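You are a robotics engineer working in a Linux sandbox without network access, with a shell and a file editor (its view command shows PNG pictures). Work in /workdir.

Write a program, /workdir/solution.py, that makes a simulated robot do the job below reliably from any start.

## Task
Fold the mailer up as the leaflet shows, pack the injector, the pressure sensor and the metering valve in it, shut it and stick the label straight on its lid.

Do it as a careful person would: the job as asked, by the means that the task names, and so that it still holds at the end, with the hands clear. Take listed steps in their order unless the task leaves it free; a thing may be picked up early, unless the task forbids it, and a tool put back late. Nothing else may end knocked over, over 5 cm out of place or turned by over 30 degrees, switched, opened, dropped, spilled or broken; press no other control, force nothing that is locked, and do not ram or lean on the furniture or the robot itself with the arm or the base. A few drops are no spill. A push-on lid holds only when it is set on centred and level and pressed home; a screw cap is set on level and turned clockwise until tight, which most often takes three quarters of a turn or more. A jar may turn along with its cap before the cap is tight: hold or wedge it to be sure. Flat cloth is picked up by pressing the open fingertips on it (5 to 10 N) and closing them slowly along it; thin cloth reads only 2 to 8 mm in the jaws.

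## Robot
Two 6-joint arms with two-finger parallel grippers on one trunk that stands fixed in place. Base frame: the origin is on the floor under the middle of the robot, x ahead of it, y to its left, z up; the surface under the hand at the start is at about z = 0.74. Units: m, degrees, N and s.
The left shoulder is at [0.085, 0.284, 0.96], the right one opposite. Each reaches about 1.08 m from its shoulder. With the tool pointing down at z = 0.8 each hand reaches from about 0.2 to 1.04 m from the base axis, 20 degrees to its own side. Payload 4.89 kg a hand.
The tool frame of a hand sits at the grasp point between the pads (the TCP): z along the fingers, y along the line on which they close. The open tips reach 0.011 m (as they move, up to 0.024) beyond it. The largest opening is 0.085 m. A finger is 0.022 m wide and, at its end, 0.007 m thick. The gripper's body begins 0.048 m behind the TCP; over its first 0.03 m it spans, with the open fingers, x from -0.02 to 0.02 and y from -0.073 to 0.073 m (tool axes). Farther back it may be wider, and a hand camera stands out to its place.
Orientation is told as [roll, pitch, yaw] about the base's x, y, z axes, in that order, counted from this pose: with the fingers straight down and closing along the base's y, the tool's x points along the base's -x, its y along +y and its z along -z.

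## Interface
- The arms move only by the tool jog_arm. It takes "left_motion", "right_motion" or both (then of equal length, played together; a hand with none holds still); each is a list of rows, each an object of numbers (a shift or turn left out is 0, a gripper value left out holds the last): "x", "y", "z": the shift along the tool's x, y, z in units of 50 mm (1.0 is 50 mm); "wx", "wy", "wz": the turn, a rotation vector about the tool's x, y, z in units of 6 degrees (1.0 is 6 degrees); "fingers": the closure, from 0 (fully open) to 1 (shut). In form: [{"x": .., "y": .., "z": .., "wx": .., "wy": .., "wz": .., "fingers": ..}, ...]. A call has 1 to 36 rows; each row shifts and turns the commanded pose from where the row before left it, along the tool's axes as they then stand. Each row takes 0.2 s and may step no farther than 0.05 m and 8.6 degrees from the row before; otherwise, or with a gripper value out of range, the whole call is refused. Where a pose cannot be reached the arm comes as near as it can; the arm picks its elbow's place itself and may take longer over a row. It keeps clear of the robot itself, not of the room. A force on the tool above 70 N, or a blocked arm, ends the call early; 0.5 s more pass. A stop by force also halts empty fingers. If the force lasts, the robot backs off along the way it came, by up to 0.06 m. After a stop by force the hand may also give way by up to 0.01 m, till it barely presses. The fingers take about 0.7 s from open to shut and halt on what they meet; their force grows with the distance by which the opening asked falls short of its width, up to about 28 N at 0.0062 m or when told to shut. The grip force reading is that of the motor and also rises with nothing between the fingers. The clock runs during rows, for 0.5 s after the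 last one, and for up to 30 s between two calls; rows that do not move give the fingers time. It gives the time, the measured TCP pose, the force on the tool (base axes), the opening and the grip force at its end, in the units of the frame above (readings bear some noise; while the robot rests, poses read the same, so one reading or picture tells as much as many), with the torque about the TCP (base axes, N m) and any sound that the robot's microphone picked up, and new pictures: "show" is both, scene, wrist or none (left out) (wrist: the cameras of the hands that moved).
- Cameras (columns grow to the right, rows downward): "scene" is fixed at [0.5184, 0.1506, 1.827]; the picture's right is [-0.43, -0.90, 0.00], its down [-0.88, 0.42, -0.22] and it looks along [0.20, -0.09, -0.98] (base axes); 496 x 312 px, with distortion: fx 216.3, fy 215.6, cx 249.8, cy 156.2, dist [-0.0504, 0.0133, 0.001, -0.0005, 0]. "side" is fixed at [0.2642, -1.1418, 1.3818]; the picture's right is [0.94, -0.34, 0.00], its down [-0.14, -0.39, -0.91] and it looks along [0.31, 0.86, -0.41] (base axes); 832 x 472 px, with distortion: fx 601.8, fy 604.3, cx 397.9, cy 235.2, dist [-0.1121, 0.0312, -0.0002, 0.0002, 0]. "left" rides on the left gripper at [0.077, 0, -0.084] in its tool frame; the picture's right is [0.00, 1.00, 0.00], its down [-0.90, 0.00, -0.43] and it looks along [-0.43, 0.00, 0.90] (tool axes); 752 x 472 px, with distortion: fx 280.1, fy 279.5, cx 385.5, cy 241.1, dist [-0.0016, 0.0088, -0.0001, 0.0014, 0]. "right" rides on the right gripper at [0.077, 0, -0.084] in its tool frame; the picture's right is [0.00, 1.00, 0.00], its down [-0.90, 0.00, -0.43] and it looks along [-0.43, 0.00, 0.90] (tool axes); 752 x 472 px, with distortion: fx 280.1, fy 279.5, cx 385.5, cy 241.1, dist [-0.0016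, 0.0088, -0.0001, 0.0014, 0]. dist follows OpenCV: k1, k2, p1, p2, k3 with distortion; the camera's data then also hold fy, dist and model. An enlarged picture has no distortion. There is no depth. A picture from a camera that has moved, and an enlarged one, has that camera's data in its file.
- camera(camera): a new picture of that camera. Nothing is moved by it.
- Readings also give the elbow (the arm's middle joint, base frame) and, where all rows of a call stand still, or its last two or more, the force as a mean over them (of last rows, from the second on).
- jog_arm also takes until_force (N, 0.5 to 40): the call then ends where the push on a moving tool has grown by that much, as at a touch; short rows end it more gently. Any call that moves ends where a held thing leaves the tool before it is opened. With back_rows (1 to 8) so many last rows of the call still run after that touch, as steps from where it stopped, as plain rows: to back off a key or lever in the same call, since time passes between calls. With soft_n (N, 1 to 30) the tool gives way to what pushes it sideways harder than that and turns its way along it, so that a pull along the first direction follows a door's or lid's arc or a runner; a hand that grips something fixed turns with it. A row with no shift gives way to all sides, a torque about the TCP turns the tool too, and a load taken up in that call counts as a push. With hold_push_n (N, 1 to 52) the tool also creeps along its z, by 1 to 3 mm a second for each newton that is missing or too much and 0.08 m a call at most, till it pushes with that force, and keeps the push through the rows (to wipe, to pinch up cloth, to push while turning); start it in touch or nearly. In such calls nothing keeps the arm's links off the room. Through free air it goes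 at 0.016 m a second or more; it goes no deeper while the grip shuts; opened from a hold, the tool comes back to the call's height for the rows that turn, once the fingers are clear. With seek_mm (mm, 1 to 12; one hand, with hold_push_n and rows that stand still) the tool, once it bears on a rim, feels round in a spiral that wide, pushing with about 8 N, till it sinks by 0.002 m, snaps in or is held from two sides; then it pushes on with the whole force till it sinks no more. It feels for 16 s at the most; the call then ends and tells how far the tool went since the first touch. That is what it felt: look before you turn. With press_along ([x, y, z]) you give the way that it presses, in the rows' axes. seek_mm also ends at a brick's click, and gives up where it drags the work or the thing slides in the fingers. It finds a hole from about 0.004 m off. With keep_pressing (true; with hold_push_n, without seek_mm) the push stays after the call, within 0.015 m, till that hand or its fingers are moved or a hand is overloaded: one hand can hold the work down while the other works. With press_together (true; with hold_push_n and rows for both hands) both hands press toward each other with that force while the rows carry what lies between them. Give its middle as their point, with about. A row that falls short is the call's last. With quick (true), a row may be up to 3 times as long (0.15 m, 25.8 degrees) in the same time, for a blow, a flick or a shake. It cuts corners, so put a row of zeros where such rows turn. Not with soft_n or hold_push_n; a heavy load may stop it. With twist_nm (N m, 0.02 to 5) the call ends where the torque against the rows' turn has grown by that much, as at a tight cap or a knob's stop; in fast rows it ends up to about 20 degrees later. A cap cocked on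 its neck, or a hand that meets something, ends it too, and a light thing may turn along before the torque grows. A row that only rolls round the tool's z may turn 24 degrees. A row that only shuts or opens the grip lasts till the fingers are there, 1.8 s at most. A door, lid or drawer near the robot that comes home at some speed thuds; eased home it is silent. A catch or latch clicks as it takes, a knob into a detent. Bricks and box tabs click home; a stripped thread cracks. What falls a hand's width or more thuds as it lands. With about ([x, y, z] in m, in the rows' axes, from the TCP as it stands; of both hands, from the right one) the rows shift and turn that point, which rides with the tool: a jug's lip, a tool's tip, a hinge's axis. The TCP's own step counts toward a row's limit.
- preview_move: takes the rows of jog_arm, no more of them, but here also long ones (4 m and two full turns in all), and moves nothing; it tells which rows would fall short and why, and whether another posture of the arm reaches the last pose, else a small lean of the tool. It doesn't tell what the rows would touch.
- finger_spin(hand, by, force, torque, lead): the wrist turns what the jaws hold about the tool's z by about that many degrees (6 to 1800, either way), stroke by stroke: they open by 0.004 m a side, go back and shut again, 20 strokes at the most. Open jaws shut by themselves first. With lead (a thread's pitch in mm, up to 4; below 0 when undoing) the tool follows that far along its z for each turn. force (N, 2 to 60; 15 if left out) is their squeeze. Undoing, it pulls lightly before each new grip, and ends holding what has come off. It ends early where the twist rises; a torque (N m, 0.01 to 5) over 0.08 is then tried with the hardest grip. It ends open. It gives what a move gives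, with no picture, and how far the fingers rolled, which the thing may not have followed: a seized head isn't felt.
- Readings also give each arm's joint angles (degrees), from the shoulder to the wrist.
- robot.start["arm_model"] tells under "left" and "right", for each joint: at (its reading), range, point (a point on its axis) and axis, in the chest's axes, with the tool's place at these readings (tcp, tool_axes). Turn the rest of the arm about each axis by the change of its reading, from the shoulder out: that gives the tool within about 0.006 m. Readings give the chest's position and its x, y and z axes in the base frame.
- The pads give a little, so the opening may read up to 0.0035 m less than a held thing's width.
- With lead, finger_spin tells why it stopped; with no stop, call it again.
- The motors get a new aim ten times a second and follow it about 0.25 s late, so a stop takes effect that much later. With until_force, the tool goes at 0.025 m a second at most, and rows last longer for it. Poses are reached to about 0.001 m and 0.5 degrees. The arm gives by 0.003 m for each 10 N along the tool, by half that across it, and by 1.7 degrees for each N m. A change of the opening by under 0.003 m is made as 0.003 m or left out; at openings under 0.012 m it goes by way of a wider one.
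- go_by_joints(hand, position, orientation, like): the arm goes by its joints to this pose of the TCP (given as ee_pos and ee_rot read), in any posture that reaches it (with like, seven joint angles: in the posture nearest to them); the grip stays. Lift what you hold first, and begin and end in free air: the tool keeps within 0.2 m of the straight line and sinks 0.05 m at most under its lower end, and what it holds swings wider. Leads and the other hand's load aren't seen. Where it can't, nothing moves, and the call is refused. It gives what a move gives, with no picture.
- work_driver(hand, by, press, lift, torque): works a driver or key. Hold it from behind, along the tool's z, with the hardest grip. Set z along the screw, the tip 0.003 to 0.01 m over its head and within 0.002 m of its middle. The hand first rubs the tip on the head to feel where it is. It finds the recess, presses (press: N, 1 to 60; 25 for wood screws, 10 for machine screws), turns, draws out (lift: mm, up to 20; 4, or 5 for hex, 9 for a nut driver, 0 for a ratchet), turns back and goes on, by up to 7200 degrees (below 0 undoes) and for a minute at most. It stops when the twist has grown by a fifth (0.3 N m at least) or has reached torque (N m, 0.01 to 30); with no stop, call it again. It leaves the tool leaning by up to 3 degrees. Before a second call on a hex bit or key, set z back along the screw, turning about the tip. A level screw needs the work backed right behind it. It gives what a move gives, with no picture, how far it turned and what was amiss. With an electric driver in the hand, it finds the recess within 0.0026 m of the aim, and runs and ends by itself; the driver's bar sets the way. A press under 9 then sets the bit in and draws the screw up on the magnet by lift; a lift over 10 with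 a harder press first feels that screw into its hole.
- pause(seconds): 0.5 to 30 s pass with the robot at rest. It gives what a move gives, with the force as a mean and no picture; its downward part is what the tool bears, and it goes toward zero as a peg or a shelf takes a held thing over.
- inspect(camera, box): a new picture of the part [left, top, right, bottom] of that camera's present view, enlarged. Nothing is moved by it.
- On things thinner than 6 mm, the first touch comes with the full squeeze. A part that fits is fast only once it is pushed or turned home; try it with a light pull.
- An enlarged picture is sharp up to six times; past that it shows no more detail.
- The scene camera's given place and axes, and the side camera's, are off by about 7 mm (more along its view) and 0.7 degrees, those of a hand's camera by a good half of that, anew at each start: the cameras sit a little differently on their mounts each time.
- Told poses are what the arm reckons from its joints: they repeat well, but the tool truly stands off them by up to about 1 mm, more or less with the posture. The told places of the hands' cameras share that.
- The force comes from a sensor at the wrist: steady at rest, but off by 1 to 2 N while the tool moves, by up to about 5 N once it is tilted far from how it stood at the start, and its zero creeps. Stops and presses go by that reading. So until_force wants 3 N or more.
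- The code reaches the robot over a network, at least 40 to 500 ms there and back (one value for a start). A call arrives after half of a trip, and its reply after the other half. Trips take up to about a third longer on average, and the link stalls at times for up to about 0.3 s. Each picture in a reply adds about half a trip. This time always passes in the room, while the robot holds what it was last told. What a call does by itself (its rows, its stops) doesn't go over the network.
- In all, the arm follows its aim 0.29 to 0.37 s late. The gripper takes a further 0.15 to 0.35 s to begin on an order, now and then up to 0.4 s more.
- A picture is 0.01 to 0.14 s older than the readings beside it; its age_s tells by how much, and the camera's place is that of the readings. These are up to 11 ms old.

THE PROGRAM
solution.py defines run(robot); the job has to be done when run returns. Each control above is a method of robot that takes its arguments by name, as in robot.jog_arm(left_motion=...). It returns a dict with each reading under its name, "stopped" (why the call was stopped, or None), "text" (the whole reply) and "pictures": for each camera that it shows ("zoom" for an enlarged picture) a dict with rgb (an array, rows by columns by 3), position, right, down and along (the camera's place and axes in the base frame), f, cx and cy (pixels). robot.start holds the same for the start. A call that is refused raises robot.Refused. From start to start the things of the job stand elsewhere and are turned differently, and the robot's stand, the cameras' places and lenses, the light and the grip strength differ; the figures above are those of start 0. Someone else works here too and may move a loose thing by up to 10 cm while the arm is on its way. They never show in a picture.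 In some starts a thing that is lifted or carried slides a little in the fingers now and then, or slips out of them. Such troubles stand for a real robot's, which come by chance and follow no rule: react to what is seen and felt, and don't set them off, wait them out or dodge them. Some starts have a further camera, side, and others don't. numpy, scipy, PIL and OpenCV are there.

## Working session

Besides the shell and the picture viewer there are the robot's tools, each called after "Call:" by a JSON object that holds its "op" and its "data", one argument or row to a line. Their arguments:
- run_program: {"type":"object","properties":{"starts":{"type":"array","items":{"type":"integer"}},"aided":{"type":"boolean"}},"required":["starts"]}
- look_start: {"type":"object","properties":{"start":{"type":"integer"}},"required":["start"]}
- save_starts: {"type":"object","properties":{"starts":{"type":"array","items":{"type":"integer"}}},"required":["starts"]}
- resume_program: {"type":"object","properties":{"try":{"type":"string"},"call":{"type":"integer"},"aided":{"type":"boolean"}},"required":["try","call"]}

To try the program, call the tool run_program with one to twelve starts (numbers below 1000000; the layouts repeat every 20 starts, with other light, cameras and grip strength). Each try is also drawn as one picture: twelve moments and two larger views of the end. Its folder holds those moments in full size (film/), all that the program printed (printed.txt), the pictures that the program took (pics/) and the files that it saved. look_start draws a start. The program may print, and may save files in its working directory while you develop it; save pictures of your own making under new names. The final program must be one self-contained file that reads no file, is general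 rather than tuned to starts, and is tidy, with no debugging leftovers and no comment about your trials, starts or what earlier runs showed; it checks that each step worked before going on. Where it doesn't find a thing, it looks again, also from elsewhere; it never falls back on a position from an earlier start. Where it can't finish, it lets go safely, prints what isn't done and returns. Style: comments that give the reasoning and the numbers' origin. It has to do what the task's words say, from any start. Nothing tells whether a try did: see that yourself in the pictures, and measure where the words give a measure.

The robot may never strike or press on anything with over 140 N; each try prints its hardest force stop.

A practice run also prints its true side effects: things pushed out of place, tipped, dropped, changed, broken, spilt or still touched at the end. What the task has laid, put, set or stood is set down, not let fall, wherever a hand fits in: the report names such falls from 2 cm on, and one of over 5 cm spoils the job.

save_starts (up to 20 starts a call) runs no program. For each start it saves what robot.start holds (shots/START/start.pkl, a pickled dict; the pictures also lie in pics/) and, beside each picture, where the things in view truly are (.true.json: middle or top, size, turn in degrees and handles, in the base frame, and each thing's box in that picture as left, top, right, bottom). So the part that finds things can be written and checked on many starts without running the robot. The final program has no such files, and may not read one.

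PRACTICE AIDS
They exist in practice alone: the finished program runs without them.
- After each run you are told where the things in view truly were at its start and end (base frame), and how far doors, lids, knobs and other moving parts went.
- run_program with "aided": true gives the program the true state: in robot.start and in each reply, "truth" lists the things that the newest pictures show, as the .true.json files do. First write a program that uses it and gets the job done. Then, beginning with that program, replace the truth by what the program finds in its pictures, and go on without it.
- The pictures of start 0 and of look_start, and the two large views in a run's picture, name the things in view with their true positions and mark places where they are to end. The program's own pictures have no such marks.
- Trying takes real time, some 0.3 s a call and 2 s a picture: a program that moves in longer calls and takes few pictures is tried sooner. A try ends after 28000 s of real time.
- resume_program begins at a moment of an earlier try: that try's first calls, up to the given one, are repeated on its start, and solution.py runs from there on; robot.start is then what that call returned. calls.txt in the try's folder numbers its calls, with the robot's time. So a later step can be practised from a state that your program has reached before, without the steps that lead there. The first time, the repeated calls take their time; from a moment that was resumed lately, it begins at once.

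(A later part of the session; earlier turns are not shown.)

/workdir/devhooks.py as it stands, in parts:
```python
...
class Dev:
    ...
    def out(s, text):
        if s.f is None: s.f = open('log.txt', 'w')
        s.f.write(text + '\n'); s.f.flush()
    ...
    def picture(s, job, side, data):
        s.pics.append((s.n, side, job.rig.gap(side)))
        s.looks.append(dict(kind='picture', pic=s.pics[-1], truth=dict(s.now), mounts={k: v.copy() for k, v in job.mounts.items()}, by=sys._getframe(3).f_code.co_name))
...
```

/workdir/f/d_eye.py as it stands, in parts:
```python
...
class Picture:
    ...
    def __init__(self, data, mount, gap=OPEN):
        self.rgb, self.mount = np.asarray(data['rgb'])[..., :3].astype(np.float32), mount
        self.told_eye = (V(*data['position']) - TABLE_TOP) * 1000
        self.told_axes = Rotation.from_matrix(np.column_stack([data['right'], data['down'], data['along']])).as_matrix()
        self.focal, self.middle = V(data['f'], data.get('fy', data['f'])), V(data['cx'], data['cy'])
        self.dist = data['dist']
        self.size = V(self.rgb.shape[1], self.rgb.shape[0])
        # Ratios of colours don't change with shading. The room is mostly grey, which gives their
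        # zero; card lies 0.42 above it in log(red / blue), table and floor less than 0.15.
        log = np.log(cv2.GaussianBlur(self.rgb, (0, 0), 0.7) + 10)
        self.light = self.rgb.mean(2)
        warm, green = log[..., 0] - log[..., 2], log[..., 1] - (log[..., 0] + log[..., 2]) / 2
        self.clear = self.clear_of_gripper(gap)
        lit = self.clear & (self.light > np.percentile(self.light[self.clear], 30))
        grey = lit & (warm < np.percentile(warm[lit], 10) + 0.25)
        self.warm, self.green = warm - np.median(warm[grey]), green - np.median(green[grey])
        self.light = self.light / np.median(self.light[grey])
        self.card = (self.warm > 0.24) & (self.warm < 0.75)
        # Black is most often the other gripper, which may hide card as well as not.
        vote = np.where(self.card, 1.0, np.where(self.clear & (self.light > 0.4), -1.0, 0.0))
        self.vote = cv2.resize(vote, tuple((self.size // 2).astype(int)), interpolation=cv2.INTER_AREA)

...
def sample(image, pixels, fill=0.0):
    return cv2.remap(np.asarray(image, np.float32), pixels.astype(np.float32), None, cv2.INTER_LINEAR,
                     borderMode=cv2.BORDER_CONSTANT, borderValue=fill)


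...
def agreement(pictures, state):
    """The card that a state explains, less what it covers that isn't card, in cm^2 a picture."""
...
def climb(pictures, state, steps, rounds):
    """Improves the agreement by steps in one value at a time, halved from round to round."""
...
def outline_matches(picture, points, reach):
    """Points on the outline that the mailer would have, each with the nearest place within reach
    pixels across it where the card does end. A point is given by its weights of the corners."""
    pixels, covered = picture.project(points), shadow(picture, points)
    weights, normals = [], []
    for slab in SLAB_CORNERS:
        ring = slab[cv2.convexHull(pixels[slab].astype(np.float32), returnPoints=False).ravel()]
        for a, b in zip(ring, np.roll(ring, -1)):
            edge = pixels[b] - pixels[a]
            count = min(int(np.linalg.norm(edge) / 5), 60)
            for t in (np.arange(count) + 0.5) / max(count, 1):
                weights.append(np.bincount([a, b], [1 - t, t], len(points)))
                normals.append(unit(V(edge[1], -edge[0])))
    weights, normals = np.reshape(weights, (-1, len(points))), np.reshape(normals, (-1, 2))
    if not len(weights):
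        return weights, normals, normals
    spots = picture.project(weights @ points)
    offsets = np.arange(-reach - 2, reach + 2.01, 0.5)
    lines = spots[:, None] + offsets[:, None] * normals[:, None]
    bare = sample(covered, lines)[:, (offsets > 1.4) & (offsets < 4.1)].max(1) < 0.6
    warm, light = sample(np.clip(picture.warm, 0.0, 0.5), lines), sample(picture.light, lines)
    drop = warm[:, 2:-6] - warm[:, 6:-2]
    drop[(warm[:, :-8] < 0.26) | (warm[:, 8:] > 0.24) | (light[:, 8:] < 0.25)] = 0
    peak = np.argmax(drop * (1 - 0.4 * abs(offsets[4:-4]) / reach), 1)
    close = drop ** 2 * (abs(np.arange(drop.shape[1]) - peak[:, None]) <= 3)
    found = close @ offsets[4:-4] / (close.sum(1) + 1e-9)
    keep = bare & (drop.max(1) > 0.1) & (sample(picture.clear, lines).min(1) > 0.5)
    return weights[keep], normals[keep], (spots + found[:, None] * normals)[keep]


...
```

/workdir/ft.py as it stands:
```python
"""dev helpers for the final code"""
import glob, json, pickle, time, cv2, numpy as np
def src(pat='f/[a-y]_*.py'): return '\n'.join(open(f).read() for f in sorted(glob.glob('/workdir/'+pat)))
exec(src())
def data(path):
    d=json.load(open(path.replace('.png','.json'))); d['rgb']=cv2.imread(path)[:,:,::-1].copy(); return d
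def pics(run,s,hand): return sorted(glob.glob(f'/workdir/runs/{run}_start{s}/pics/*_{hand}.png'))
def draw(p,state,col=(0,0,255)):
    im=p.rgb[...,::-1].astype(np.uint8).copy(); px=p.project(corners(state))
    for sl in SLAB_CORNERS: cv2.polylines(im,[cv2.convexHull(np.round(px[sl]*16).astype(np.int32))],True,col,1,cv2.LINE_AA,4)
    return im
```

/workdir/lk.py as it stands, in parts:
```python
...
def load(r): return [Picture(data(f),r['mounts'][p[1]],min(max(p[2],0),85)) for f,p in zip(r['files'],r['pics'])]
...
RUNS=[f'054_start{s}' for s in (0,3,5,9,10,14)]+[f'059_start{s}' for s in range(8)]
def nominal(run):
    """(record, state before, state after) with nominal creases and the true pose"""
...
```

View /workdir/v/t.png

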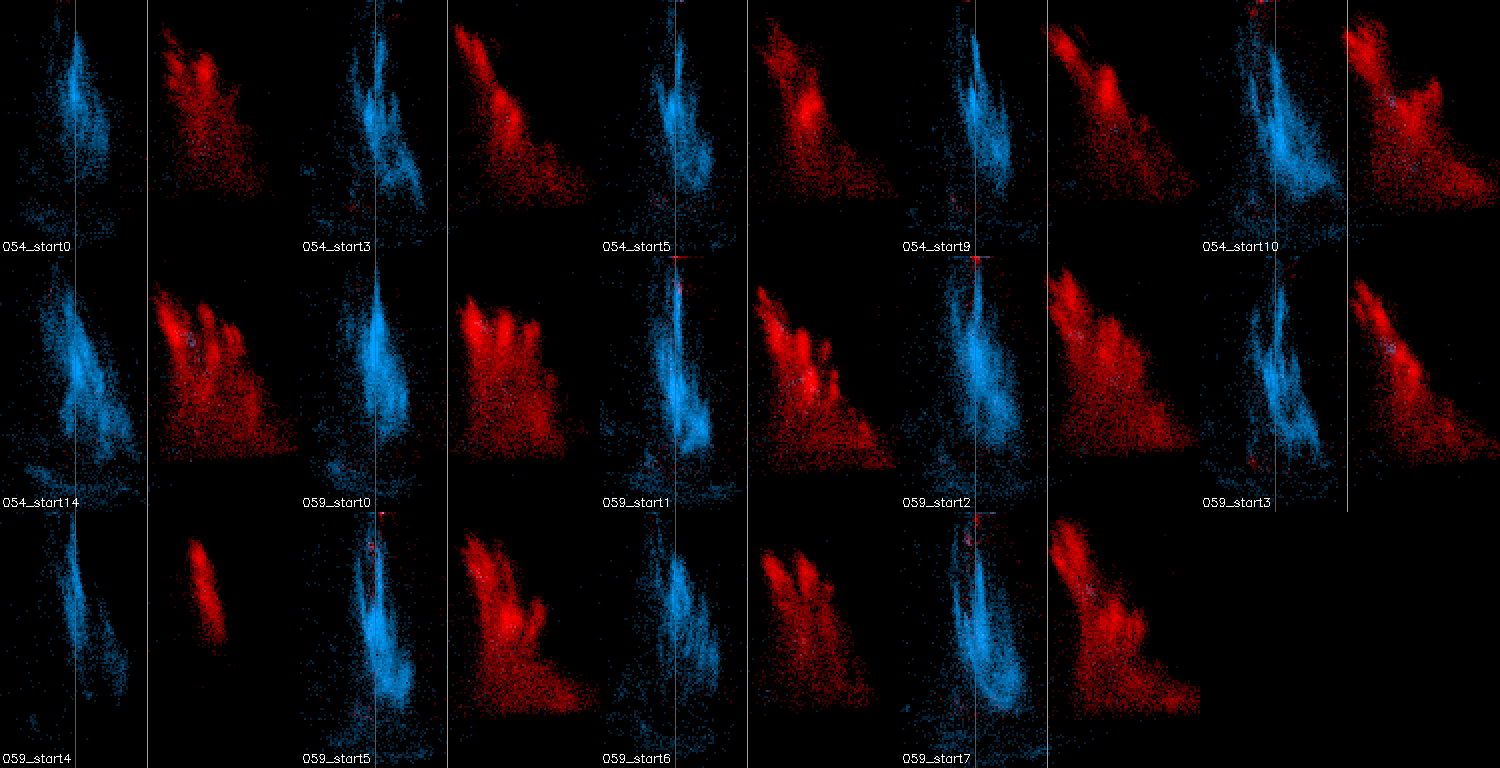

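```bash
cd /workdir && python3 - <<'EOF'
s=open('f/d_eye.py').read()
s=s.replace("""        # Ratios of colours don't change with shading. The room is mostly grey, which gives their
        # zero; card lies 0.42 above it in log(red / blue), table and floor less than 0.15.
        log = np.log(cv2.GaussianBlur(self.rgb, (0, 0), 0.7) + 10)
""","""        # Ratios of colours change little with shading. The room is mostly grey, which gives their zero.
        smooth = cv2.GaussianBlur(self.rgb, (0, 0), 0.7)
        log = np.log(smooth + 10)
""")
s=s.replace("""        self.card = (self.warm > 0.24) & (self.warm < 0.75)
        # Black is most often the other gripper, which may hide card as well as not.
        vote = np.where(self.card, 1.0, np.where(self.clear & (self.light > 0.4), -1.0, 0.0))
""","""        # Card lies 0.42 above grey in log(red / blue), table and floor less than 0.15, and both
        # pale toward the top of the camera's range. brown is 1 halfway between them.
        self.brown = self.warm / np.interp(smooth[..., 0], (70, 120, 170, 220, 255), (0.27, 0.24, 0.2, 0.15, 0.1))
        self.card = (self.brown > 1) & (self.warm < 0.8)
        # Black is most often the other gripper and white is glare; either may be card as well as not.
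        vote = np.where(self.card, 1.0, np.where(self.clear & (self.light > 0.4) & (smooth[..., 0] < 250), -1.0, 0.0))
""")
s=s.replace("""    warm, light = sample(np.clip(picture.warm, 0.0, 0.5), lines), sample(picture.light, lines)
    drop = warm[:, 2:-6] - warm[:, 6:-2]
    drop[(warm[:, :-8] < 0.26) | (warm[:, 8:] > 0.24) | (light[:, 8:] < 0.25)] = 0
""","""    warm, brown, light = (sample(image, lines) for image in (np.clip(picture.warm, 0.0, 0.5), picture.brown, picture.light))
    drop = warm[:, 2:-6] - warm[:, 6:-2]
    drop[(brown[:, :-8] < 1.1) | (brown[:, 8:] > 1) | (light[:, 8:] < 0.25)] = 0
""")
s=s.replace("(drop.max(1) > 0.1)","(drop.max(1) > 0.08)")
open('f/d_eye.py','w').write(s)
EOF
cat > t9.py <<'EOF'
from lk import *
import sys, collections
M=collections.defaultdict(list)
STEP={'x':8,'y':8,'yaw':3}
def margins(P,b,a,folded):
    a,sa=climb(P,a,STEP,3); out={}
    big=[c for c in folded if abs(folded[c]-b.get(c,0))>25]
    for c in big:
        out[c]=sa-max(agreement(P,{**a,c:b.get(c,0)+k*(a[c]-b.get(c,0))}) for k in (0,))
    if len(big)>1: out['all '+big[0]]=sa-climb(P,b,STEP,3)[1]
    if 'wall top' in ' '.join(big):
        h=big[0].split()[0]; out['sprung '+h]=sa-agreement(P,{**a,h+' outer wall':45,h+' wall top':45,h+' inner wall':60})
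    return out
for run in RUNS:
    N=nominal(run); last=None
    for r,b,a in N:
        P=load(r)
        if r['folded']:
            for c,m in margins(P,b,a,r['folded']).items(): M[c,len(P),'pos'].append(m)
            if last:
                P0,a0=last; pose={k:a0[k] for k in STEP}
                for c,m in margins(P0,{**b,**pose},{**a,**pose},r['folded']).items(): M[c,len(P0),'neg'].append(m)
        last=(P,a)
for k,v in sorted(M.items()): print(k,np.round(sorted(v)).astype(int).tolist())
EOF
time python3 t9.py
```

```text
('all left front ear', 1, 'neg') [-53, -46, -43, -42, -41, -41, -41, -40, -39, -38, -38, -35, -35]
('all left front ear', 1, 'pos') [31, 31, 34, 36, 38, 39, 39, 40, 41, 44, 46, 47, 47]
('all left outer wall', 1, 'neg') [-119, -104, -103, -99, -98, -96, -87]
('all left outer wall', 1, 'pos') [42, 49, 50, 51, 55, 56, 58]
('all right front ear', 1, 'neg') [-76, -71, -71, -69, -66, -66, -62, -62, -62, -62, -61, -58, -52]
('all right front ear', 1, 'pos') [54, 55, 57, 64, 66, 67, 68, 69, 70, 70, 72, 72, 74]
('all right outer wall', 1, 'neg') [-121, -119, -117, -112, -111, -109, -106, -106, -106]
('all right outer wall', 1, 'pos') [59, 60, 63, 63, 64, 65, 66, 67, 73]
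('all tuck flap', 1, 'neg') [-39, -37, -36, -35, -34, -32, -31]
('all tuck flap', 1, 'pos') [36, 37, 38, 40, 40, 41, 45]
('back wall', 2, 'neg') [-183, -183, -180, -180, -180, -180, -179, -179, -178, -178, -177, -175, -170, -163]
('back wall', 2, 'pos') [-144, -142, -142, 143, 157, 159, 159, 162, 163, 163, 163, 165, 166, 169]
('front wall', 1, 'neg') [-165, -165, -157, -151, -144, -144, -139, -131, -130, -129, -129, -128, -111]
('front wall', 1, 'pos') [127, 156, 156, 157, 159, 164, 164, 167, 169, 169, 172, 172, 174]
('left back ear', 1, 'neg') [-26, -26, -26, -25, -25, -24, -24, -24, -24, -24, -22, -22, -21]
('left back ear', 1, 'pos') [13, 13, 15, 22, 25, 25, 26, 26, 26, 26, 26, 26, 27]
('left front ear', 1, 'neg') [-22, -20, -19, -18, -17, -17, -17, -16, -15, -15, -12, -12, -11]
('left front ear', 1, 'pos') [14, 17, 18, 19, 19, 20, 21, 21, 22, 22, 22, 22, 23]
('left inner wall', 1, 'neg') [0, 0, 0, 0, 0, 0, 0]
('left inner wall', 1, 'pos') [0, 0, 0, 0, 0, 0, 0]
('left lid wing', 1, 'neg') [-38, -35, -35, -35, -35, -35, -33]
('left lid wing', 1, 'pos') [32, 36, 37, 37, 37, 38, 40]
('left outer wall', 1, 'neg') [-169, -167, -166, -165, -164, -160, -159, -156, -155, -154, -154, -154, -146, -43, -41, -41, -40, -39, -39, -36]
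('left outer wall', 1, 'pos') [25, 27, 37, 38, 44, 45, 48, 147, 157, 157, 159, 159, 163, 165, 168, 168, 170, 173, 176, 178]
('left wall top', 1, 'neg') [0, 0, 0, 0, 0, 0, 0]
('left wall top', 1, 'pos') [0, 0, 0, 0, 0, 0, 0]
('lid', 1, 'neg') [-191, -190, -189, -189, -187, -184, -183, 46, 48, 51, 52, 52, 54, 56]
('lid', 1, 'pos') [74, 75, 75, 76, 76, 77, 77, 189, 191, 192, 192, 192, 194, 195]
('right back ear', 1, 'neg') [-21, -20, -20, -20, -19, -19, -19, -18, -18, -18, -17, -17, -14]
('right back ear', 1, 'pos') [26, 26, 26, 26, 26, 26, 26, 26, 27, 27, 27, 27, 27]
('right front ear', 1, 'neg') [-6, -3, 1, 2, 3, 3, 4, 6, 6, 8, 10, 11, 13]
('right front ear', 1, 'pos') [15, 16, 16, 16, 17, 17, 17, 18, 19, 19, 20, 20, 22]
('right inner wall', 1, 'neg') [0, 0, 0, 0, 0, 0, 0, 0, 0]
('right inner wall', 1, 'pos') [0, 0, 0, 0, 0, 0, 0, 0, 0]
('right lid wing', 1, 'neg') [-37, -35, -33, -31, -31, -29, -29]
('right lid wing', 1, 'pos') [35, 36, 36, 37, 38, 38, 40]
('right outer wall', 1, 'neg') [-168, -166, -162, -162, -160, -158, -152, -152, -148, -143, -140, -132, -127, -46, -46, -45, -42, -42, -40, -39, -39, -38]
('right outer wall', 1, 'pos') [43, 44, 45, 47, 48, 49, 50, 50, 52, 155, 156, 156, 159, 159, 160, 161, 163, 164, 165, 166, 166, 169]
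('right wall top', 1, 'neg') [0, 0, 0, 0, 0, 0, 0, 0, 0]
('right wall top', 1, 'pos') [0, 0, 0, 0, 0, 0, 0, 0, 0]
('sprung left', 1, 'neg') [-51, -48, -44, -43, -42, -41, -39]
('sprung left', 1, 'pos') [37, 39, 52, 52, 59, 61, 64]
('sprung right', 1, 'neg') [-47, -47, -46, -45, -44, -43, -42, -42, -41]
('sprung right', 1, 'pos') [59, 59, 60, 63, 64, 64, 65, 65, 67]
('tuck flap', 1, 'neg') [15, 17, 18, 19, 20, 22, 25]
('tuck flap', 1, 'pos') [9, 9, 12, 15, 16, 18, 18]
real	0m26.667s
user	0m24.290s
sys	0m0.720s
```

```bash
cd /workdir && wc -l f/*.py && cat build.py && cat f/a_core.py f/b_rig.py
```

```text
  110 f/a_core.py
  111 f/b_rig.py
   62 f/c_card.py
  318 f/d_eye.py
  179 f/e_job.py
   88 f/g_parts.py
  146 f/h_place.py
  259 f/i_fold.py
  178 f/j_lid.py
   49 f/z_run.py
 1500 total
"""build.py [final] [last=N] [steps=N] [over=0/1] [resume=RUN_startS:STEP,...] [extra=file]"""
import sys, glob, re, pickle, base64
o = dict(a.split('=') if '=' in a else (a, 1) for a in sys.argv[1:])
src = ''.join(open(f).read() for f in sorted(glob.glob('f/[a-z]_*.py')))
if 'final' in o:
    src = ''.join(l for l in src.splitlines(True) if not l.rstrip().endswith('#dev'))
    assert 'DEV' not in src
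else:
    res = ''
    if 'resume' in o:
        sts = []
        for item in o['resume'].split(','):
            run, step = item.split(':'); st = pickle.load(open(f'runs/{run}/states.pkl', 'rb'))[int(step)]
            if 'clock' not in st: st['clock'] = float(re.search(rf'=== step {step} .* t=(\d+)', open(f'runs/{run}/log.txt').read()).group(1))
            print('resume', run, 'call', st['call']); sts.append(st)
        res = base64.b64encode(pickle.dumps(sts)).decode()
    src += f"\n\nRESUME = {res!r}\nLAST = {o.get('last', 99)}\nCOUNT = {o.get('steps', 99)}\nOVERRIDE = {o.get('over', 0)}\n" + open('devhooks.py').read()
    if 'extra' in o: src += open(o['extra']).read()
compile(src, 'solution.py', 'exec'); open('solution.py', 'w').write(src); print(len(src.splitlines()), 'lines')
"""Fold a roll-end mailer, pack three parts in it, shut it and label it.

Lengths are in mm and angles in degrees. Heights count from the table top. Places on the mailer
are (u, v, z): u to the right along its base, v toward its lid, both from the middle of the base.
A side s is +1 for the right end and the right hand, -1 for the left.
"""
import itertools
import math
import re

import cv2
import numpy as np
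from scipy.spatial import KDTree
from scipy.spatial.transform import Rotation

TABLE_TOP = np.array([0.0, 0.0, 0.74])    # m, in the base frame; given with the task
HAND = {1: 'right', -1: 'left'}
UP = np.array([0.0, 0.0, 1.0])
DOWN = np.diag([-1.0, 1.0, -1.0])         # tool axes with the fingers straight down
OPEN = 85                                 # the gripper's largest opening
PAD_HALF_WIDTH, PAD_THICKNESS = 11.0, 6.7
CAMERA_ON_TOOL = np.array([77.0, 0.0, -84.0])
CAMERA_TILT = 25.5                        # between a hand camera's view and the fingers


class GiveUp(Exception):
    """A step that the rest of the job rests on could not be done."""


# ---------------------------------------------------------------- geometry

def V(*a):
    return np.array(a, float)


def sind(a):
    return math.sin(math.radians(a))


def cosd(a):
    return math.cos(math.radians(a))


def wrap(a, period=360):
    return (a + period / 2) % period - period / 2


def unit(a):
    return a / np.linalg.norm(a)


def turned(rotvec):
    return cv2.Rodrigues(np.radians(np.asarray(rotvec, float)))[0]


def rot(axis, angle):
    return turned(np.eye(3)['xyz'.index(axis)] * angle)


def tool(toward=0, lean=0, spin=0):
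    """Tool axes in a frame. The wrist leans toward 0: right, 90: back, -90: front. With no spin
    the fingers close along u and the camera is at the front."""
    return turned(V(-sind(toward), cosd(toward), 0) * lean) @ rot('z', 90 + spin) @ DOWN


def sided(s, toward=0, lean=0, spin=0):
    """As tool() for the right side, and its mirror image for the left."""
    return tool(toward if s > 0 else 180 - toward, lean, s * spin)


def tip_reach(gap):
    """How far the fingertips stand beyond the TCP. They swing on 57.5 mm links, from 11 mm when
    open to 24 mm when shut."""
    return math.sqrt(57.5 ** 2 - (gap / 2 - 5.7) ** 2) - 33.5


class Frame:
    """A level frame at a thing, in which hand poses are laid out."""

    def __init__(self, x, y, yaw, z=0.0):
        self.origin, self.yaw, self.axes = V(x, y, z), yaw, rot('z', yaw)

    def world(self, p):
        return self.origin + np.asarray(p, float) @ self.axes.T

    def local(self, p):
        return (np.asarray(p, float) - self.origin) @ self.axes

    def at(self, p, axes, gap=0.0, on=None, finger=None):
        """The waypoint (TCP, tool axes, opening) that puts the middle of the fingertips at p.
        on: the normal of a surface through p, on which the tips' nearest edge is to rest instead.
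        finger: a direction that picks the one finger whose tip is meant."""
        p = np.asarray(p, float)
        if on is not None:
            half = PAD_THICKNESS + gap / 2 if finger is None else PAD_THICKNESS / 2
            p = p + on * (PAD_HALF_WIDTH * abs(on @ axes[:, 0]) + half * abs(on @ axes[:, 1]))
        if finger is not None:
            p = p - axes[:, 1] * np.sign(axes[:, 1] @ finger) * (gap + PAD_THICKNESS) / 2
        return self.world(p - axes[:, 2] * tip_reach(gap)), self.axes @ axes, gap


def viewpoint(eye, target, yaw=0):
    """The waypoint that puts a hand's camera at eye and shows the target 14 degrees above the
    picture's middle, where the open fingers don't hide it."""
    sight, right = unit(target - eye), rot('z', yaw) @ V(0, 1, 0)
    right = unit(right - sight * (right @ sight))
    along = turned(right * (CAMERA_TILT - 14)) @ sight
    axes = np.column_stack([np.cross(right, along), right, along])
    return eye - axes @ CAMERA_ON_TOOL, axes, OPEN


# ---------------------------------------------------------------- the arms

class Bump(Exception):
    """A hand was stopped by something in its way."""


class Rig:
    """Moves the hands through waypoints (TCP, tool axes, opening). What a waypoint leaves out or
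    gives as None stays as it was, so () is a fifth of a second at rest."""

    def __init__(self, robot):
        self.robot, self.reply = robot, robot.start
        self.aim = {s: self.pose(s) for s in HAND}
        self.clicks = 0

    def pose(self, s):
        roll, pitch, yaw = self.reply[HAND[s] + '_ee_rot']
        return ((V(*self.reply[HAND[s] + '_ee_pos']) - TABLE_TOP) * 1000,
                rot('z', yaw) @ rot('y', pitch) @ rot('x', roll) @ DOWN)

    def force(self, s):
        return V(*self.reply[HAND[s] + '_contact_force'])

    def gap(self, s):
        return self.reply[HAND[s] + '_finger_gap'] * 1000

    def tip(self, s):
        p, axes = self.pose(s)
        return p + axes[:, 2] * tip_reach(min(max(self.gap(s), 0), OPEN))

    def sync(self, s):
        """Takes the measured pose for the commanded one, which stops and presses change."""
        self.aim[s] = self.pose(s)

    def subdivide(self, paths, step, turn):
        """The same paths in steps short enough for a row, as many for one hand as for the other."""
        fine, now = {s: [] for s in paths}, dict(self.aim)
        for i in range(max(map(len, paths.values()))):
            legs, count = {}, 1
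            for s, path in paths.items():
                p, axes, gap = (*(path[i] if i < len(path) else ()), None, None, None)[:3]
                p0, axes0 = now[s]
                now[s] = (p0 if p is None else p, axes0 if axes is None else axes)
                shift, swing = now[s][0] - p0, Rotation.from_matrix(axes0.T @ now[s][1]).as_rotvec(degrees=True)
                count = max(count, math.ceil(max(np.linalg.norm(shift) / step, np.linalg.norm(swing) / turn) - 1e-6))
                legs[s] = p0, axes0, shift, swing, gap
            for s, (p0, axes0, shift, swing, gap) in legs.items():
                fine[s] += [(p0 + shift * k, axes0 @ turned(swing * k), gap) for k in np.arange(1, count + 1) / count]
        return fine

    def rows(self, s, path):
        rows, (p0, axes0) = [], self.aim[s]
        for p, axes, gap in path:
            swing = Rotation.from_matrix(axes0.T @ axes).as_rotvec(degrees=True)
            rows.append(dict(zip(('x', 'y', 'z', 'wx', 'wy', 'wz'), np.r_[(p - p0) @ axes0 / 50, swing / 6].tolist())))
            if gap is not None:
                rows[-1]['fingers'] = float(np.clip(1 - gap / OPEN, 0, 1))
            p0, axes0 = p, axes
        return rows

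    def move(self, paths, step=40, turn=8, carrying=False, **options):
        """Plays a path for each side in paths. Returns None, 'touch' where until_force ended it,
        or 'lost' where the thing it was carrying left the fingers."""
        paths, restarts = self.subdivide(paths, step, turn), 0
        while any(paths.values()):
            motions = {HAND[s] + '_motion': self.rows(s, path[:36]) for s, path in paths.items()}
            self.reply = self.robot.jog_arm(**motions, **options)
            self.clicks += 'click' in self.reply['text']
            stopped = self.reply['stopped']
            DEV.reply(self, paths, options)  #dev
            if 'out of reach' in self.reply['text'] and not stopped:
                short = max(np.linalg.norm(self.pose(s)[0] - path[:36][-1][0]) for s, path in paths.items())
                stopped = 'out of reach' if short > 8 else None
            if not stopped:
                self.aim.update({s: path[:36][-1][:2] for s, path in paths.items()})
                paths = {s: path[36:] for s, path in paths.items()}
                continue
            for s in HAND:
                self.sync(s)
            if 'as was asked' in stopped:
                return 'touch'
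            if 'left the tool' not in stopped or restarts > 5:
                raise Bump(stopped)
            if carrying:
                return 'lost'
            # Card that slides out from between the fingers also counts as a loss, and is none.
            row = re.search(r'row (\d+)', stopped)
            done, restarts = int(row.group(1)) - 1 if row else 0, restarts + 1
            paths = self.subdivide({s: path[done:] or path[-1:] for s, path in paths.items()}, step, turn)
        return None

    def go(self, s, *path, **options):
        return self.move({s: list(path)}, **options)

    def press(self, s, force, *path, **options):
        """Pushes straight down with that force, along a path or on the spot till the hand is next moved."""
        down = (-UP @ self.aim[s][1]).tolist()
        if path:
            self.go(s, *path, hold_push_n=force, press_along=down, **options)
        else:
            self.go(s, *[()] * options.get('rows', 5), hold_push_n=force, press_along=down, keep_pressing=True)

    def lift_off(self, s, height=110, gap=None):
        """Ends a press. The commanded pose is only known again once the hand is free."""
        self.sync(s)
        p = self.aim[s][0]
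        self.go(s, (p + 45 * UP,), (), step=9)
        self.sync(s)
        self.go(s, (p + height * UP, None, gap))
```

```bash
cd /workdir && cat f/c_card.py f/d_eye.py
```

```text
# ---------------------------------------------------------------- the mailer's shape
# Measured on pictures of the flat blank.

CARD = 2.9                                          # thickness
HALF_LENGTH, HALF_WIDTH = 103.6, 49.2               # of the base, crease to crease
WALL_LENGTH, WALL_HEIGHT = 100.2, 52.6              # long walls: half their length, and height
OUTER_WALL, WALL_TOP, INNER_WALL = 53.1, 6.6, 51.0  # the three strips of an end roll
LID_LENGTH, LID_WIDTH = 91.5, 94.2                  # half its length, and crease to crease


def lay_out_panels():
    """name: (parent, a point of its crease, the axis it folds up about, its outline when flat)."""
    def whole(half):
        return half + [(-u, v) for u, v in reversed(half)]

    top = HALF_WIDTH + WALL_HEIGHT
    brim = top + LID_WIDTH
    panels = {
        'base': (None, (0, 0), (0, 0), whole([(HALF_LENGTH, -HALF_WIDTH), (HALF_LENGTH, HALF_WIDTH)])),
        'front wall': ('base', (0, -HALF_WIDTH), (-1, 0), whole([(WALL_LENGTH, -top), (WALL_LENGTH, -HALF_WIDTH)])),
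        'back wall': ('base', (0, HALF_WIDTH), (1, 0), whole([(WALL_LENGTH, HALF_WIDTH), (WALL_LENGTH, top)])),
        'lid': ('back wall', (0, top), (1, 0), whole([(LID_LENGTH, top), (LID_LENGTH, brim)])),
        'tuck flap': ('lid', (0, brim), (1, 0), whole([(87, brim), (87, 223), (81, 237), (66, 243)]))}
    ear = [(WALL_LENGTH, 52.3), (141, 52.3), (144.5, 56), (144.5, 83.5), (119, 99.5), (WALL_LENGTH, 100.5)]
    wing = [(LID_LENGTH, 102.5), (103, 105), (112, 111), (122, 122), (135.5, 143), (135.5, 174.5), (LID_LENGTH, 191)]
    u1, u2, u3 = HALF_LENGTH + np.cumsum([OUTER_WALL, WALL_TOP, INNER_WALL])
    for s, side in HAND.items():
        for name, parent, outline in (
                ('front ear', 'front wall', [(u, -v) for u, v in ear]),
                ('back ear', 'back wall', ear),
                ('lid wing', 'lid', wing),
                ('outer wall', 'base', [(HALF_LENGTH, -50.7), (u1, -50.7), (u1, 50.7), (HALF_LENGTH, 50.7)]),
                ('wall top', f'{side} outer wall', [(u1, -46.7), (u2, -46.7), (u2, 46.7), (u1, 46.7)]),
                ('inner wall', f'{side} wall top', [(u2, -46.5), (u3, -43.5), (u3, 43.5), (u2, 46.5)])):
            outline = [(s * u, v) for u, v in outline]
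            panels[f'{side} {name}'] = (parent, outline[0], (0, -s), outline)
    return panels


PANELS = lay_out_panels()
SLABS = {name: V(*[(u, v, z) for z in (0, CARD) for u, v in panel[3]]) for name, panel in PANELS.items()}
SLAB_CORNERS = np.split(np.arange(sum(map(len, SLABS.values()))), np.cumsum([len(a) for a in SLABS.values()])[:-1])


def frame_of(state):
    return Frame(state['x'], state['y'], state['yaw'])


def corners(state):
    """The corners of all panels. A state holds x, y, yaw and the angle of each folded crease."""
    placed = {None: (rot('z', state['yaw']), V(state['x'], state['y'], 0))}
    points = []
    for name, (parent, crease, axis, _) in PANELS.items():
        axes, shift = placed[parent]
        if state.get(name):
            fold, hinge = turned(V(*axis, 0) * state[name]), V(*crease, CARD / 2)
            axes, shift = axes @ fold, shift + axes @ (hinge - fold @ hinge)
        placed[name] = axes, shift
        points.append(SLABS[name] @ axes.T + shift)
    return np.vstack(points)


# ---------------------------------------------------------------- pictures

class Picture:
    """A hand camera's picture. mount holds how that camera sits off its told place: a shift and
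    a turn in its own axes, the same for all its pictures."""

    def __init__(self, data, mount, gap=OPEN):
        self.rgb, self.mount = np.asarray(data['rgb'])[..., :3].astype(np.float32), mount
        self.told_eye = (V(*data['position']) - TABLE_TOP) * 1000
        self.told_axes = Rotation.from_matrix(np.column_stack([data['right'], data['down'], data['along']])).as_matrix()
        self.focal, self.middle = V(data['f'], data.get('fy', data['f'])), V(data['cx'], data['cy'])
        self.dist = data['dist']
        self.size = V(self.rgb.shape[1], self.rgb.shape[0])
        # Ratios of colours change little with shading. The room is mostly grey, which gives their zero.
        smooth = cv2.GaussianBlur(self.rgb, (0, 0), 0.7)
        log = np.log(smooth + 10)
        self.light = self.rgb.mean(2)
        warm, green = log[..., 0] - log[..., 2], log[..., 1] - (log[..., 0] + log[..., 2]) / 2
        self.clear = self.clear_of_gripper(gap)
        lit = self.clear & (self.light > np.percentile(self.light[self.clear], 30))
        grey = lit & (warm < np.percentile(warm[lit], 10) + 0.25)
        self.warm, self.green = warm - np.median(warm[grey]), green - np.median(green[grey])
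        self.light = self.light / np.median(self.light[grey])
        # Card lies 0.42 above grey in log(red / blue), table and floor less than 0.15, and both
        # pale toward the top of the camera's range. brown is 1 halfway between them.
        self.brown = self.warm / np.interp(smooth[..., 0], (70, 120, 170, 220, 255), (0.27, 0.24, 0.2, 0.15, 0.1))
        self.card = (self.brown > 1) & (self.warm < 0.8)
        # Black is most often the other gripper and white is glare; either may be card as well as not.
        vote = np.where(self.card, 1.0, np.where(self.clear & (self.light > 0.4) & (smooth[..., 0] < 250), -1.0, 0.0))
        self.vote = cv2.resize(vote, tuple((self.size // 2).astype(int)), interpolation=cv2.INTER_AREA)

    def clear_of_gripper(self, gap):
        """The pixels that the camera's own gripper doesn't cover, with some room round it."""
        camera = np.column_stack([V(0, 1, 0), V(-cosd(CAMERA_TILT), 0, -sind(CAMERA_TILT)), V(-sind(CAMERA_TILT), 0, cosd(CAMERA_TILT))])
        inner, tip, canvas = gap / 2 - 3, tip_reach(gap) + 3, np.ones(self.light.shape, np.uint8)
        pad = [(inner, tip), (inner + 14, tip), (inner + 32, tip - 50), (inner, tip - 50)]
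        links = [(inner, tip - 42), (inner + 32, tip - 42), (70, -75), (0, -75)]
        for half_width, section in ((14, pad), (20, links), (38, [(0, -62), (45, -62), (45, -75), (0, -75)])):
            for side in (1, -1):
                p = (V(*[(x, side * y, z) for x in (half_width, -half_width) for y, z in section]) - CAMERA_ON_TOOL) @ camera
                fill_convex(canvas, p[:, :2] / p[:, 2:] * self.focal + self.middle, 0)
        return canvas > 0

    def colour(self, name):
        """How much each pixel is of a colour, from 0 to 1. The ramps run from what the table and
        the card reach at most to what the things themselves have."""
        def ramp(image, none, full):
            return np.clip((image - none) / (full - none), 0, 1)

        grey = ramp(abs(self.warm), 0.45, 0.25)
        return self.clear * {
            'gold': lambda: ramp(self.warm, 0.55, 0.85) * ramp(self.green, 0.05, 0.2),
            'blue': lambda: ramp(self.warm, -0.4, -0.8),
            'green': lambda: ramp(cv2.dilate(self.green - 0.7 * abs(self.warm), np.ones((5, 5))), 0.06, 0.2),
            'black': lambda: ramp(self.light, 0.68, 0.3) * grey,
            'slate': lambda: ramp(self.light, 0.8, 0.45) * grey,
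            'pale': lambda: ramp(cv2.morphologyEx(self.light, cv2.MORPH_CLOSE, np.ones((9, 9))), 0.5, 0.95) * ramp(self.warm, 0.36, 0.1),
        }[name]().astype(np.float32)

    def eye(self):
        return self.told_eye + self.told_axes @ self.mount[:3]

    def axes(self):
        return self.told_axes @ turned(self.mount[3:])

    def project(self, points):
        p = (np.asarray(points, float) - self.eye()) @ self.axes()
        x, y = np.clip(np.moveaxis(p[..., :2] / np.maximum(p[..., 2:], 1), -1, 0), -6, 6)
        k1, k2, p1, p2, k3 = self.dist
        r2 = np.minimum(x * x + y * y, 3)    # the lens model holds only within the picture
        k = 1 + r2 * (k1 + r2 * (k2 + r2 * k3))
        bent = x * k + 2 * p1 * x * y + p2 * (r2 + 2 * x * x), y * k + p1 * (r2 + 2 * y * y) + 2 * p2 * x * y
        return np.stack(bent, -1) * self.focal + self.middle

    def from_above(self, image, frame, half_u, half_v, step, fill=0.0):
        """An image laid on the level plane of a frame: columns run along u, rows along v."""
        u, v = np.meshgrid(np.arange(-half_u, half_u + step / 2, step), np.arange(-half_v, half_v + step / 2, step))
        return sample(image, self.project(frame.world(np.dstack([u, v, 0 * u]))), fill)


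def sample(image, pixels, fill=0.0):
    return cv2.remap(np.asarray(image, np.float32), pixels.astype(np.float32), None, cv2.INTER_LINEAR,
                     borderMode=cv2.BORDER_CONSTANT, borderValue=fill)


def fill_convex(canvas, pixels, value=1):
    cv2.fillConvexPoly(canvas, cv2.convexHull(np.round(np.asarray(pixels) * 16).astype(np.int32)), value, shift=4)


# ---------------------------------------------------------------- seeing the mailer

def shadow(picture, points, shrink=1):
    """The pixels that the mailer would cover."""
    canvas = np.zeros((picture.size[::-1] // shrink).astype(int), np.uint8)
    pixels = (picture.project(points) + 0.5) / shrink - 0.5
    for slab in SLAB_CORNERS:
        fill_convex(canvas, pixels[slab])
    return canvas


def agreement(pictures, state):
    """The card that a state explains, less what it covers that isn't card, in cm^2 a picture."""
    points, total = corners(state), 0.0
    for picture in pictures:
        pixel = 2 * np.linalg.norm(picture.eye() - frame_of(state).origin) / picture.focal[0] / 10
        total += float((picture.vote * shadow(picture, points, 2)).sum()) * pixel ** 2
    return total / len(pictures)


def climb(pictures, state, steps, rounds):
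    """Improves the agreement by steps in one value at a time, halved from round to round."""
    best = agreement(pictures, state)
    for scale in 0.5 ** np.arange(rounds):
        gained = True
        while gained:
            gained = False
            for key, step in steps.items():
                for sign in (1, -1):
                    other = {**state, key: state.get(key, 0) + sign * step * scale}
                    score = agreement(pictures, other)
                    if score > best + 0.1:
                        state, best, gained = other, score, True
                        break
    return state, best


def outline_matches(picture, points, reach):
    """Points on the outline that the mailer would have, each with the nearest place within reach
    pixels across it where the card does end. A point is given by its weights of the corners."""
    pixels, covered = picture.project(points), shadow(picture, points)
    weights, normals = [], []
    for slab in SLAB_CORNERS:
        ring = slab[cv2.convexHull(pixels[slab].astype(np.float32), returnPoints=False).ravel()]
        for a, b in zip(ring, np.roll(ring, -1)):
            edge = pixels[b] - pixels[a]
            count = min(int(np.linalg.norm(edge) / 5), 60)
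            for t in (np.arange(count) + 0.5) / max(count, 1):
                weights.append(np.bincount([a, b], [1 - t, t], len(points)))
                normals.append(unit(V(edge[1], -edge[0])))
    weights, normals = np.reshape(weights, (-1, len(points))), np.reshape(normals, (-1, 2))
    if not len(weights):
        return weights, normals, normals
    spots = picture.project(weights @ points)
    offsets = np.arange(-reach - 2, reach + 2.01, 0.5)
    lines = spots[:, None] + offsets[:, None] * normals[:, None]
    bare = sample(covered, lines)[:, (offsets > 1.4) & (offsets < 4.1)].max(1) < 0.6
    warm, brown, light = (sample(image, lines) for image in (np.clip(picture.warm, 0.0, 0.5), picture.brown, picture.light))
    drop = warm[:, 2:-6] - warm[:, 6:-2]
    drop[(brown[:, :-8] < 1.1) | (brown[:, 8:] > 1) | (light[:, 8:] < 0.25)] = 0
    peak = np.argmax(drop * (1 - 0.4 * abs(offsets[4:-4]) / reach), 1)
    close = drop ** 2 * (abs(np.arange(drop.shape[1]) - peak[:, None]) <= 3)
    found = close @ offsets[4:-4] / (close.sum(1) + 1e-9)
    keep = bare & (drop.max(1) > 0.08) & (sample(picture.clear, lines).min(1) > 0.5)
    return weights[keep], normals[keep], (spots + found[:, None] * normals)[keep]


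def refine(pictures, state, spread, mounts=()):
    """Fits the state's outline to the pictures' edges. spread: the values that may change, with
    how far each is expected to. mounts: camera mounts to be fitted as well; the task puts them
    about 4 mm and 0.4 degrees off. Returns the state and how many points fit within 1.5 pixels."""
    keys = list(spread)
    scale = np.concatenate([list(spread.values())] + [[4, 4, 4, 0.4, 0.4, 0.4]] * len(mounts))
    first = np.concatenate([[state.get(key, 0) for key in keys]] + list(mounts))

    def take(change):
        values = first + change * scale
        for i, mount in enumerate(mounts):
            mount[:] = values[len(keys) + 6 * i:][:6]
        return {**state, **dict(zip(keys, values.tolist()))}

    def misses(change):
        points = corners(take(change))
        return np.concatenate([((picture.project(weights @ points) - seen) * normals).sum(1)
                               for picture, (weights, normals, seen) in zip(pictures, matches)])

    change = np.zeros(len(first))
    for reach in (12, 9, 6, 4, 3, 3):
        matches = [outline_matches(picture, corners(take(change)), reach) for picture in pictures]
        slopes = np.column_stack([(misses(change + d) - misses(change)) / 0.02 for d in 0.02 * np.eye(len(change))])
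        for _ in range(3):
            miss = misses(change)
            trust = 1 / (1 + (4 * miss / reach) ** 2)
            change = change - np.linalg.solve(slopes.T * trust @ slopes + 4 * np.eye(len(change)),
                                              slopes.T * trust @ miss + 4 * change)
    fitting = int((abs(misses(change)) < 1.5).sum())
    return take(change), fitting


def card_middle(pictures):
    """The middle of the largest stretch of card on the table, or None."""
    table, half, step = Frame(750, 0, 0), (450, 700), 5    # all that the arms can reach
    card = np.max([p.from_above(p.card, table, *half, step) for p in pictures], 0) > 0.5
    card = cv2.morphologyEx(card.astype(np.uint8), cv2.MORPH_OPEN, np.ones((7, 7), np.uint8))
    count, _, stats, middles = cv2.connectedComponentsWithStats(card)
    if count < 2:
        return None
    return table.world(V(*(middles[1 + np.argmax(stats[1:, cv2.CC_STAT_AREA])] * step - half), 0))


def search_mailer(pictures, state):
    """Looks for the mailer, folded as in state, anywhere and turned any way."""
    middle, tries = card_middle(pictures), []
    if middle is None:
        return state, 0.0
    for yaw in range(0, 360, 30):
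        guess = {**state, 'x': 0, 'y': 0, 'yaw': yaw}
        guess['x'], guess['y'] = (middle - corners(guess).mean(0))[:2]
        tries.append(climb(pictures, guess, {'x': 24, 'y': 24, 'yaw': 10}, 2))
    return climb(pictures, max(tries, key=lambda t: t[1])[0], {'x': 8, 'y': 8, 'yaw': 3}, 3)


# ---------------------------------------------------------------- seeing the other things

class Pattern:
    """How a thing looks from above: rectangles (colour, u0, u1, v0, v1) at one height. The search
    starts from places that have the first one's colour."""

    def __init__(self, height, *patches):
        self.height, self.patches, self.probes = height, patches, {}
        for colour in dict.fromkeys(patch[0] for patch in patches):
            boxes = [patch[1:] for patch in patches if patch[0] == colour]
            inside = np.vstack([self.rim(box, -d) for box in boxes for d in (1.5, 4, 12)])
            around = np.vstack([self.rim(box, d) for box in boxes for d in (1.5, 4)])
            for u0, u1, v0, v1 in boxes:
                around = around[~np.all((around > (u0 - 1, v0 - 1)) & (around < (u1 + 1, v1 + 1)), 1)]
            self.probes[colour] = inside, around

    @staticmethod
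    def rim(box, out):
        u0, u1, v0, v1 = V(*box) + V(-out, out, -out, out)
        if u0 > u1 or v0 > v1:
            return np.zeros((0, 2))
        ring = V((u0, v0), (u1, v0), (u1, v1), (u0, v1), (u0, v0))
        return np.vstack([np.linspace(a, b, int(np.linalg.norm(b - a) / 4) + 2)[:-1] for a, b in zip(ring, ring[1:])])

    def scores(self, picture, maps, poses, height):
        """For poses (x, y, yaw): each colour's mean inside its rectangles, less that around them."""
        turn = np.exp(1j * np.radians(poses[:, 2:]))

        def mean(colour, probes):
            p = poses[:, :1] + 1j * poses[:, 1:2] + turn * (probes @ (1, 1j))
            return sample(maps[colour], picture.project(np.dstack([p.real, p.imag, 0 * p.real + height]))).mean(1)

        return np.mean([mean(c, inside) - mean(c, around) for c, (inside, around) in self.probes.items()], 0)

    def find(self, picture, near=None, height=None):
        """Matches as (score, frame), the best first: all over the table, or round the frame near."""
        height = self.height if height is None else height
        maps, (key, u0, u1, v0, v1) = {c: picture.colour(c) for c in self.probes}, self.patches[0]
        if near is not None:
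            starts = [V([*near.origin[:2], near.yaw])]
        else:
            table, half, step = Frame(750, 0, 0, height), (450, 700), 3
            size = int(min(u1 - u0, v1 - v0) / step) | 1
            blobs = cv2.GaussianBlur(picture.from_above(maps[key], table, *half, step), (0, 0), size / 3)
            peaks = np.argwhere((blobs == cv2.dilate(blobs, np.ones((2 * size + 1,) * 2))) & (blobs > 0.25))
            yaws = np.arange(0, 360, 6.0)
            to_key = np.exp(1j * np.radians(yaws)) * complex(u0 + u1, v0 + v1) / 2
            seeds = [table.world(V(*(peak[::-1] * step - half), 0)) for peak in sorted(peaks, key=lambda p: -blobs[tuple(p)])[:12]]
            starts = [np.column_stack([x - to_key.real, y - to_key.imag, yaws]) for x, y, _ in seeds]
        grid, matches = np.mgrid[-2:3, -2:3, -2:3].reshape(3, -1).T, []
        for poses in starts:
            for size in (min(u1 - u0, v1 - v0) / 5, 4, 2, 1, 0.5):
                best = poses[np.argmax(self.scores(picture, maps, poses, height))]
                poses = best + grid * V(size, size, min(size, 6))
            scores = self.scores(picture, maps, poses, height)
            x, y, yaw = poses[np.argmax(scores)]
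            matches.append((float(scores.max()), Frame(x, y, wrap(yaw), height)))
        return sorted(matches, key=lambda match: -match[0])


# A part's u runs along its axis toward its plug, from the middle of its length.
INJECTOR_BODY = [('black', 45, 75, -9.5, 9.5), ('black', -57, 26, -9.5, 9.5), ('black', -75, -57, -3.5, 3.5)]
PATTERNS = {
    'injector': [Pattern(11, ('gold', 10, 25, 15, 27), *INJECTOR_BODY), Pattern(11, ('gold', 10, 25, -27, -15), *INJECTOR_BODY)],
    'pressure sensor': [Pattern(12, ('gold', -16, 0, -12, 12), ('gold', -30, -16, -6, 6), ('black', 0, 32, -11, 11))],
    'metering valve': [Pattern(11, ('blue', 17, 37, -10, 10), ('green', -29, -18, -9, 9))]}
LABEL_HEIGHT = 75.7                          # as it sticks out of the feeder
LABEL = Pattern(LABEL_HEIGHT, ('pale', -45, 45, -30, 30))
FEEDER = Pattern(LABEL_HEIGHT, ('slate', -60, 60, 30, 111), ('pale', -45, 45, -30, 30))


def table_bounds(left, right):
    """About where the table's near edge and its left end are, from two pictures taken side by side:
    laid on the table's plane, they agree only where they show that plane."""
    table, half, step = Frame(750, 0, 0), (450, 700), 2.5
    xs, ys = (np.arange(-h, h + 1, step) + c for h, c in zip(half, table.origin))

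    def grain(picture):
        image = picture.from_above(np.log(picture.light + 0.05), table, *half, step)
        return cv2.GaussianBlur(image, (0, 0), 1.2) - cv2.GaussianBlur(image, (0, 0), 4)

    a, b = grain(left), grain(right)
    ab, aa, bb = (cv2.GaussianBlur(image, (0, 0), 3) for image in (a * b, a * a, b * b))
    agree = np.median((ab / np.sqrt(aa * bb + 1e-10))[abs(ys) < 300], 0) > 0.5
    edge = xs[np.argmax(np.convolve(agree, np.ones(40), 'valid') >= 36) + 4]
    # What stands beside the table may be as high as it, but isn't as grey.
    strip = (xs > edge + 60) & (xs < edge + 300)
    green, light = (np.median(left.from_above(image, table, *half, step)[:, strip], 1) for image in (left.green, left.light))
    other = (ys > 200) & ((abs(green) > 0.12) | (light < 0.4))
    return float(edge), float(ys[np.argmax(other)] if other.any() else ys[-1])


def leaflet_foot(pictures, edge):
    """A frame at the middle of the leaflet's foot, with v away from the robot. The foot is 415 mm of
    white behind its own shadow, in the same place in all pictures as it lies on the table."""
    best, step = (0, None), 3
    for yaw in range(-116, -63, 2):
        frame = Frame(edge + 450, 0, yaw)
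        light = np.min([p.from_above(p.colour('pale') * p.light, frame, 540, 180, step) for p in pictures], 0)
        shade = np.max([p.from_above(np.where(p.clear, p.light, 2), frame, 540, 180, step, 2) for p in pictures], 0)
        rise = cv2.blur(np.clip(light[4:] - shade[:-4], -0.1, 0.25), (415 // step, 1))
        row, column = np.unravel_index(np.argmax(rise), rise.shape)
        if rise[row, column] > best[0]:
            best = rise[row, column], Frame(*frame.world((column * step - 540, (row + 2) * step - 180, 0))[:2], yaw)
    return best[1]
```

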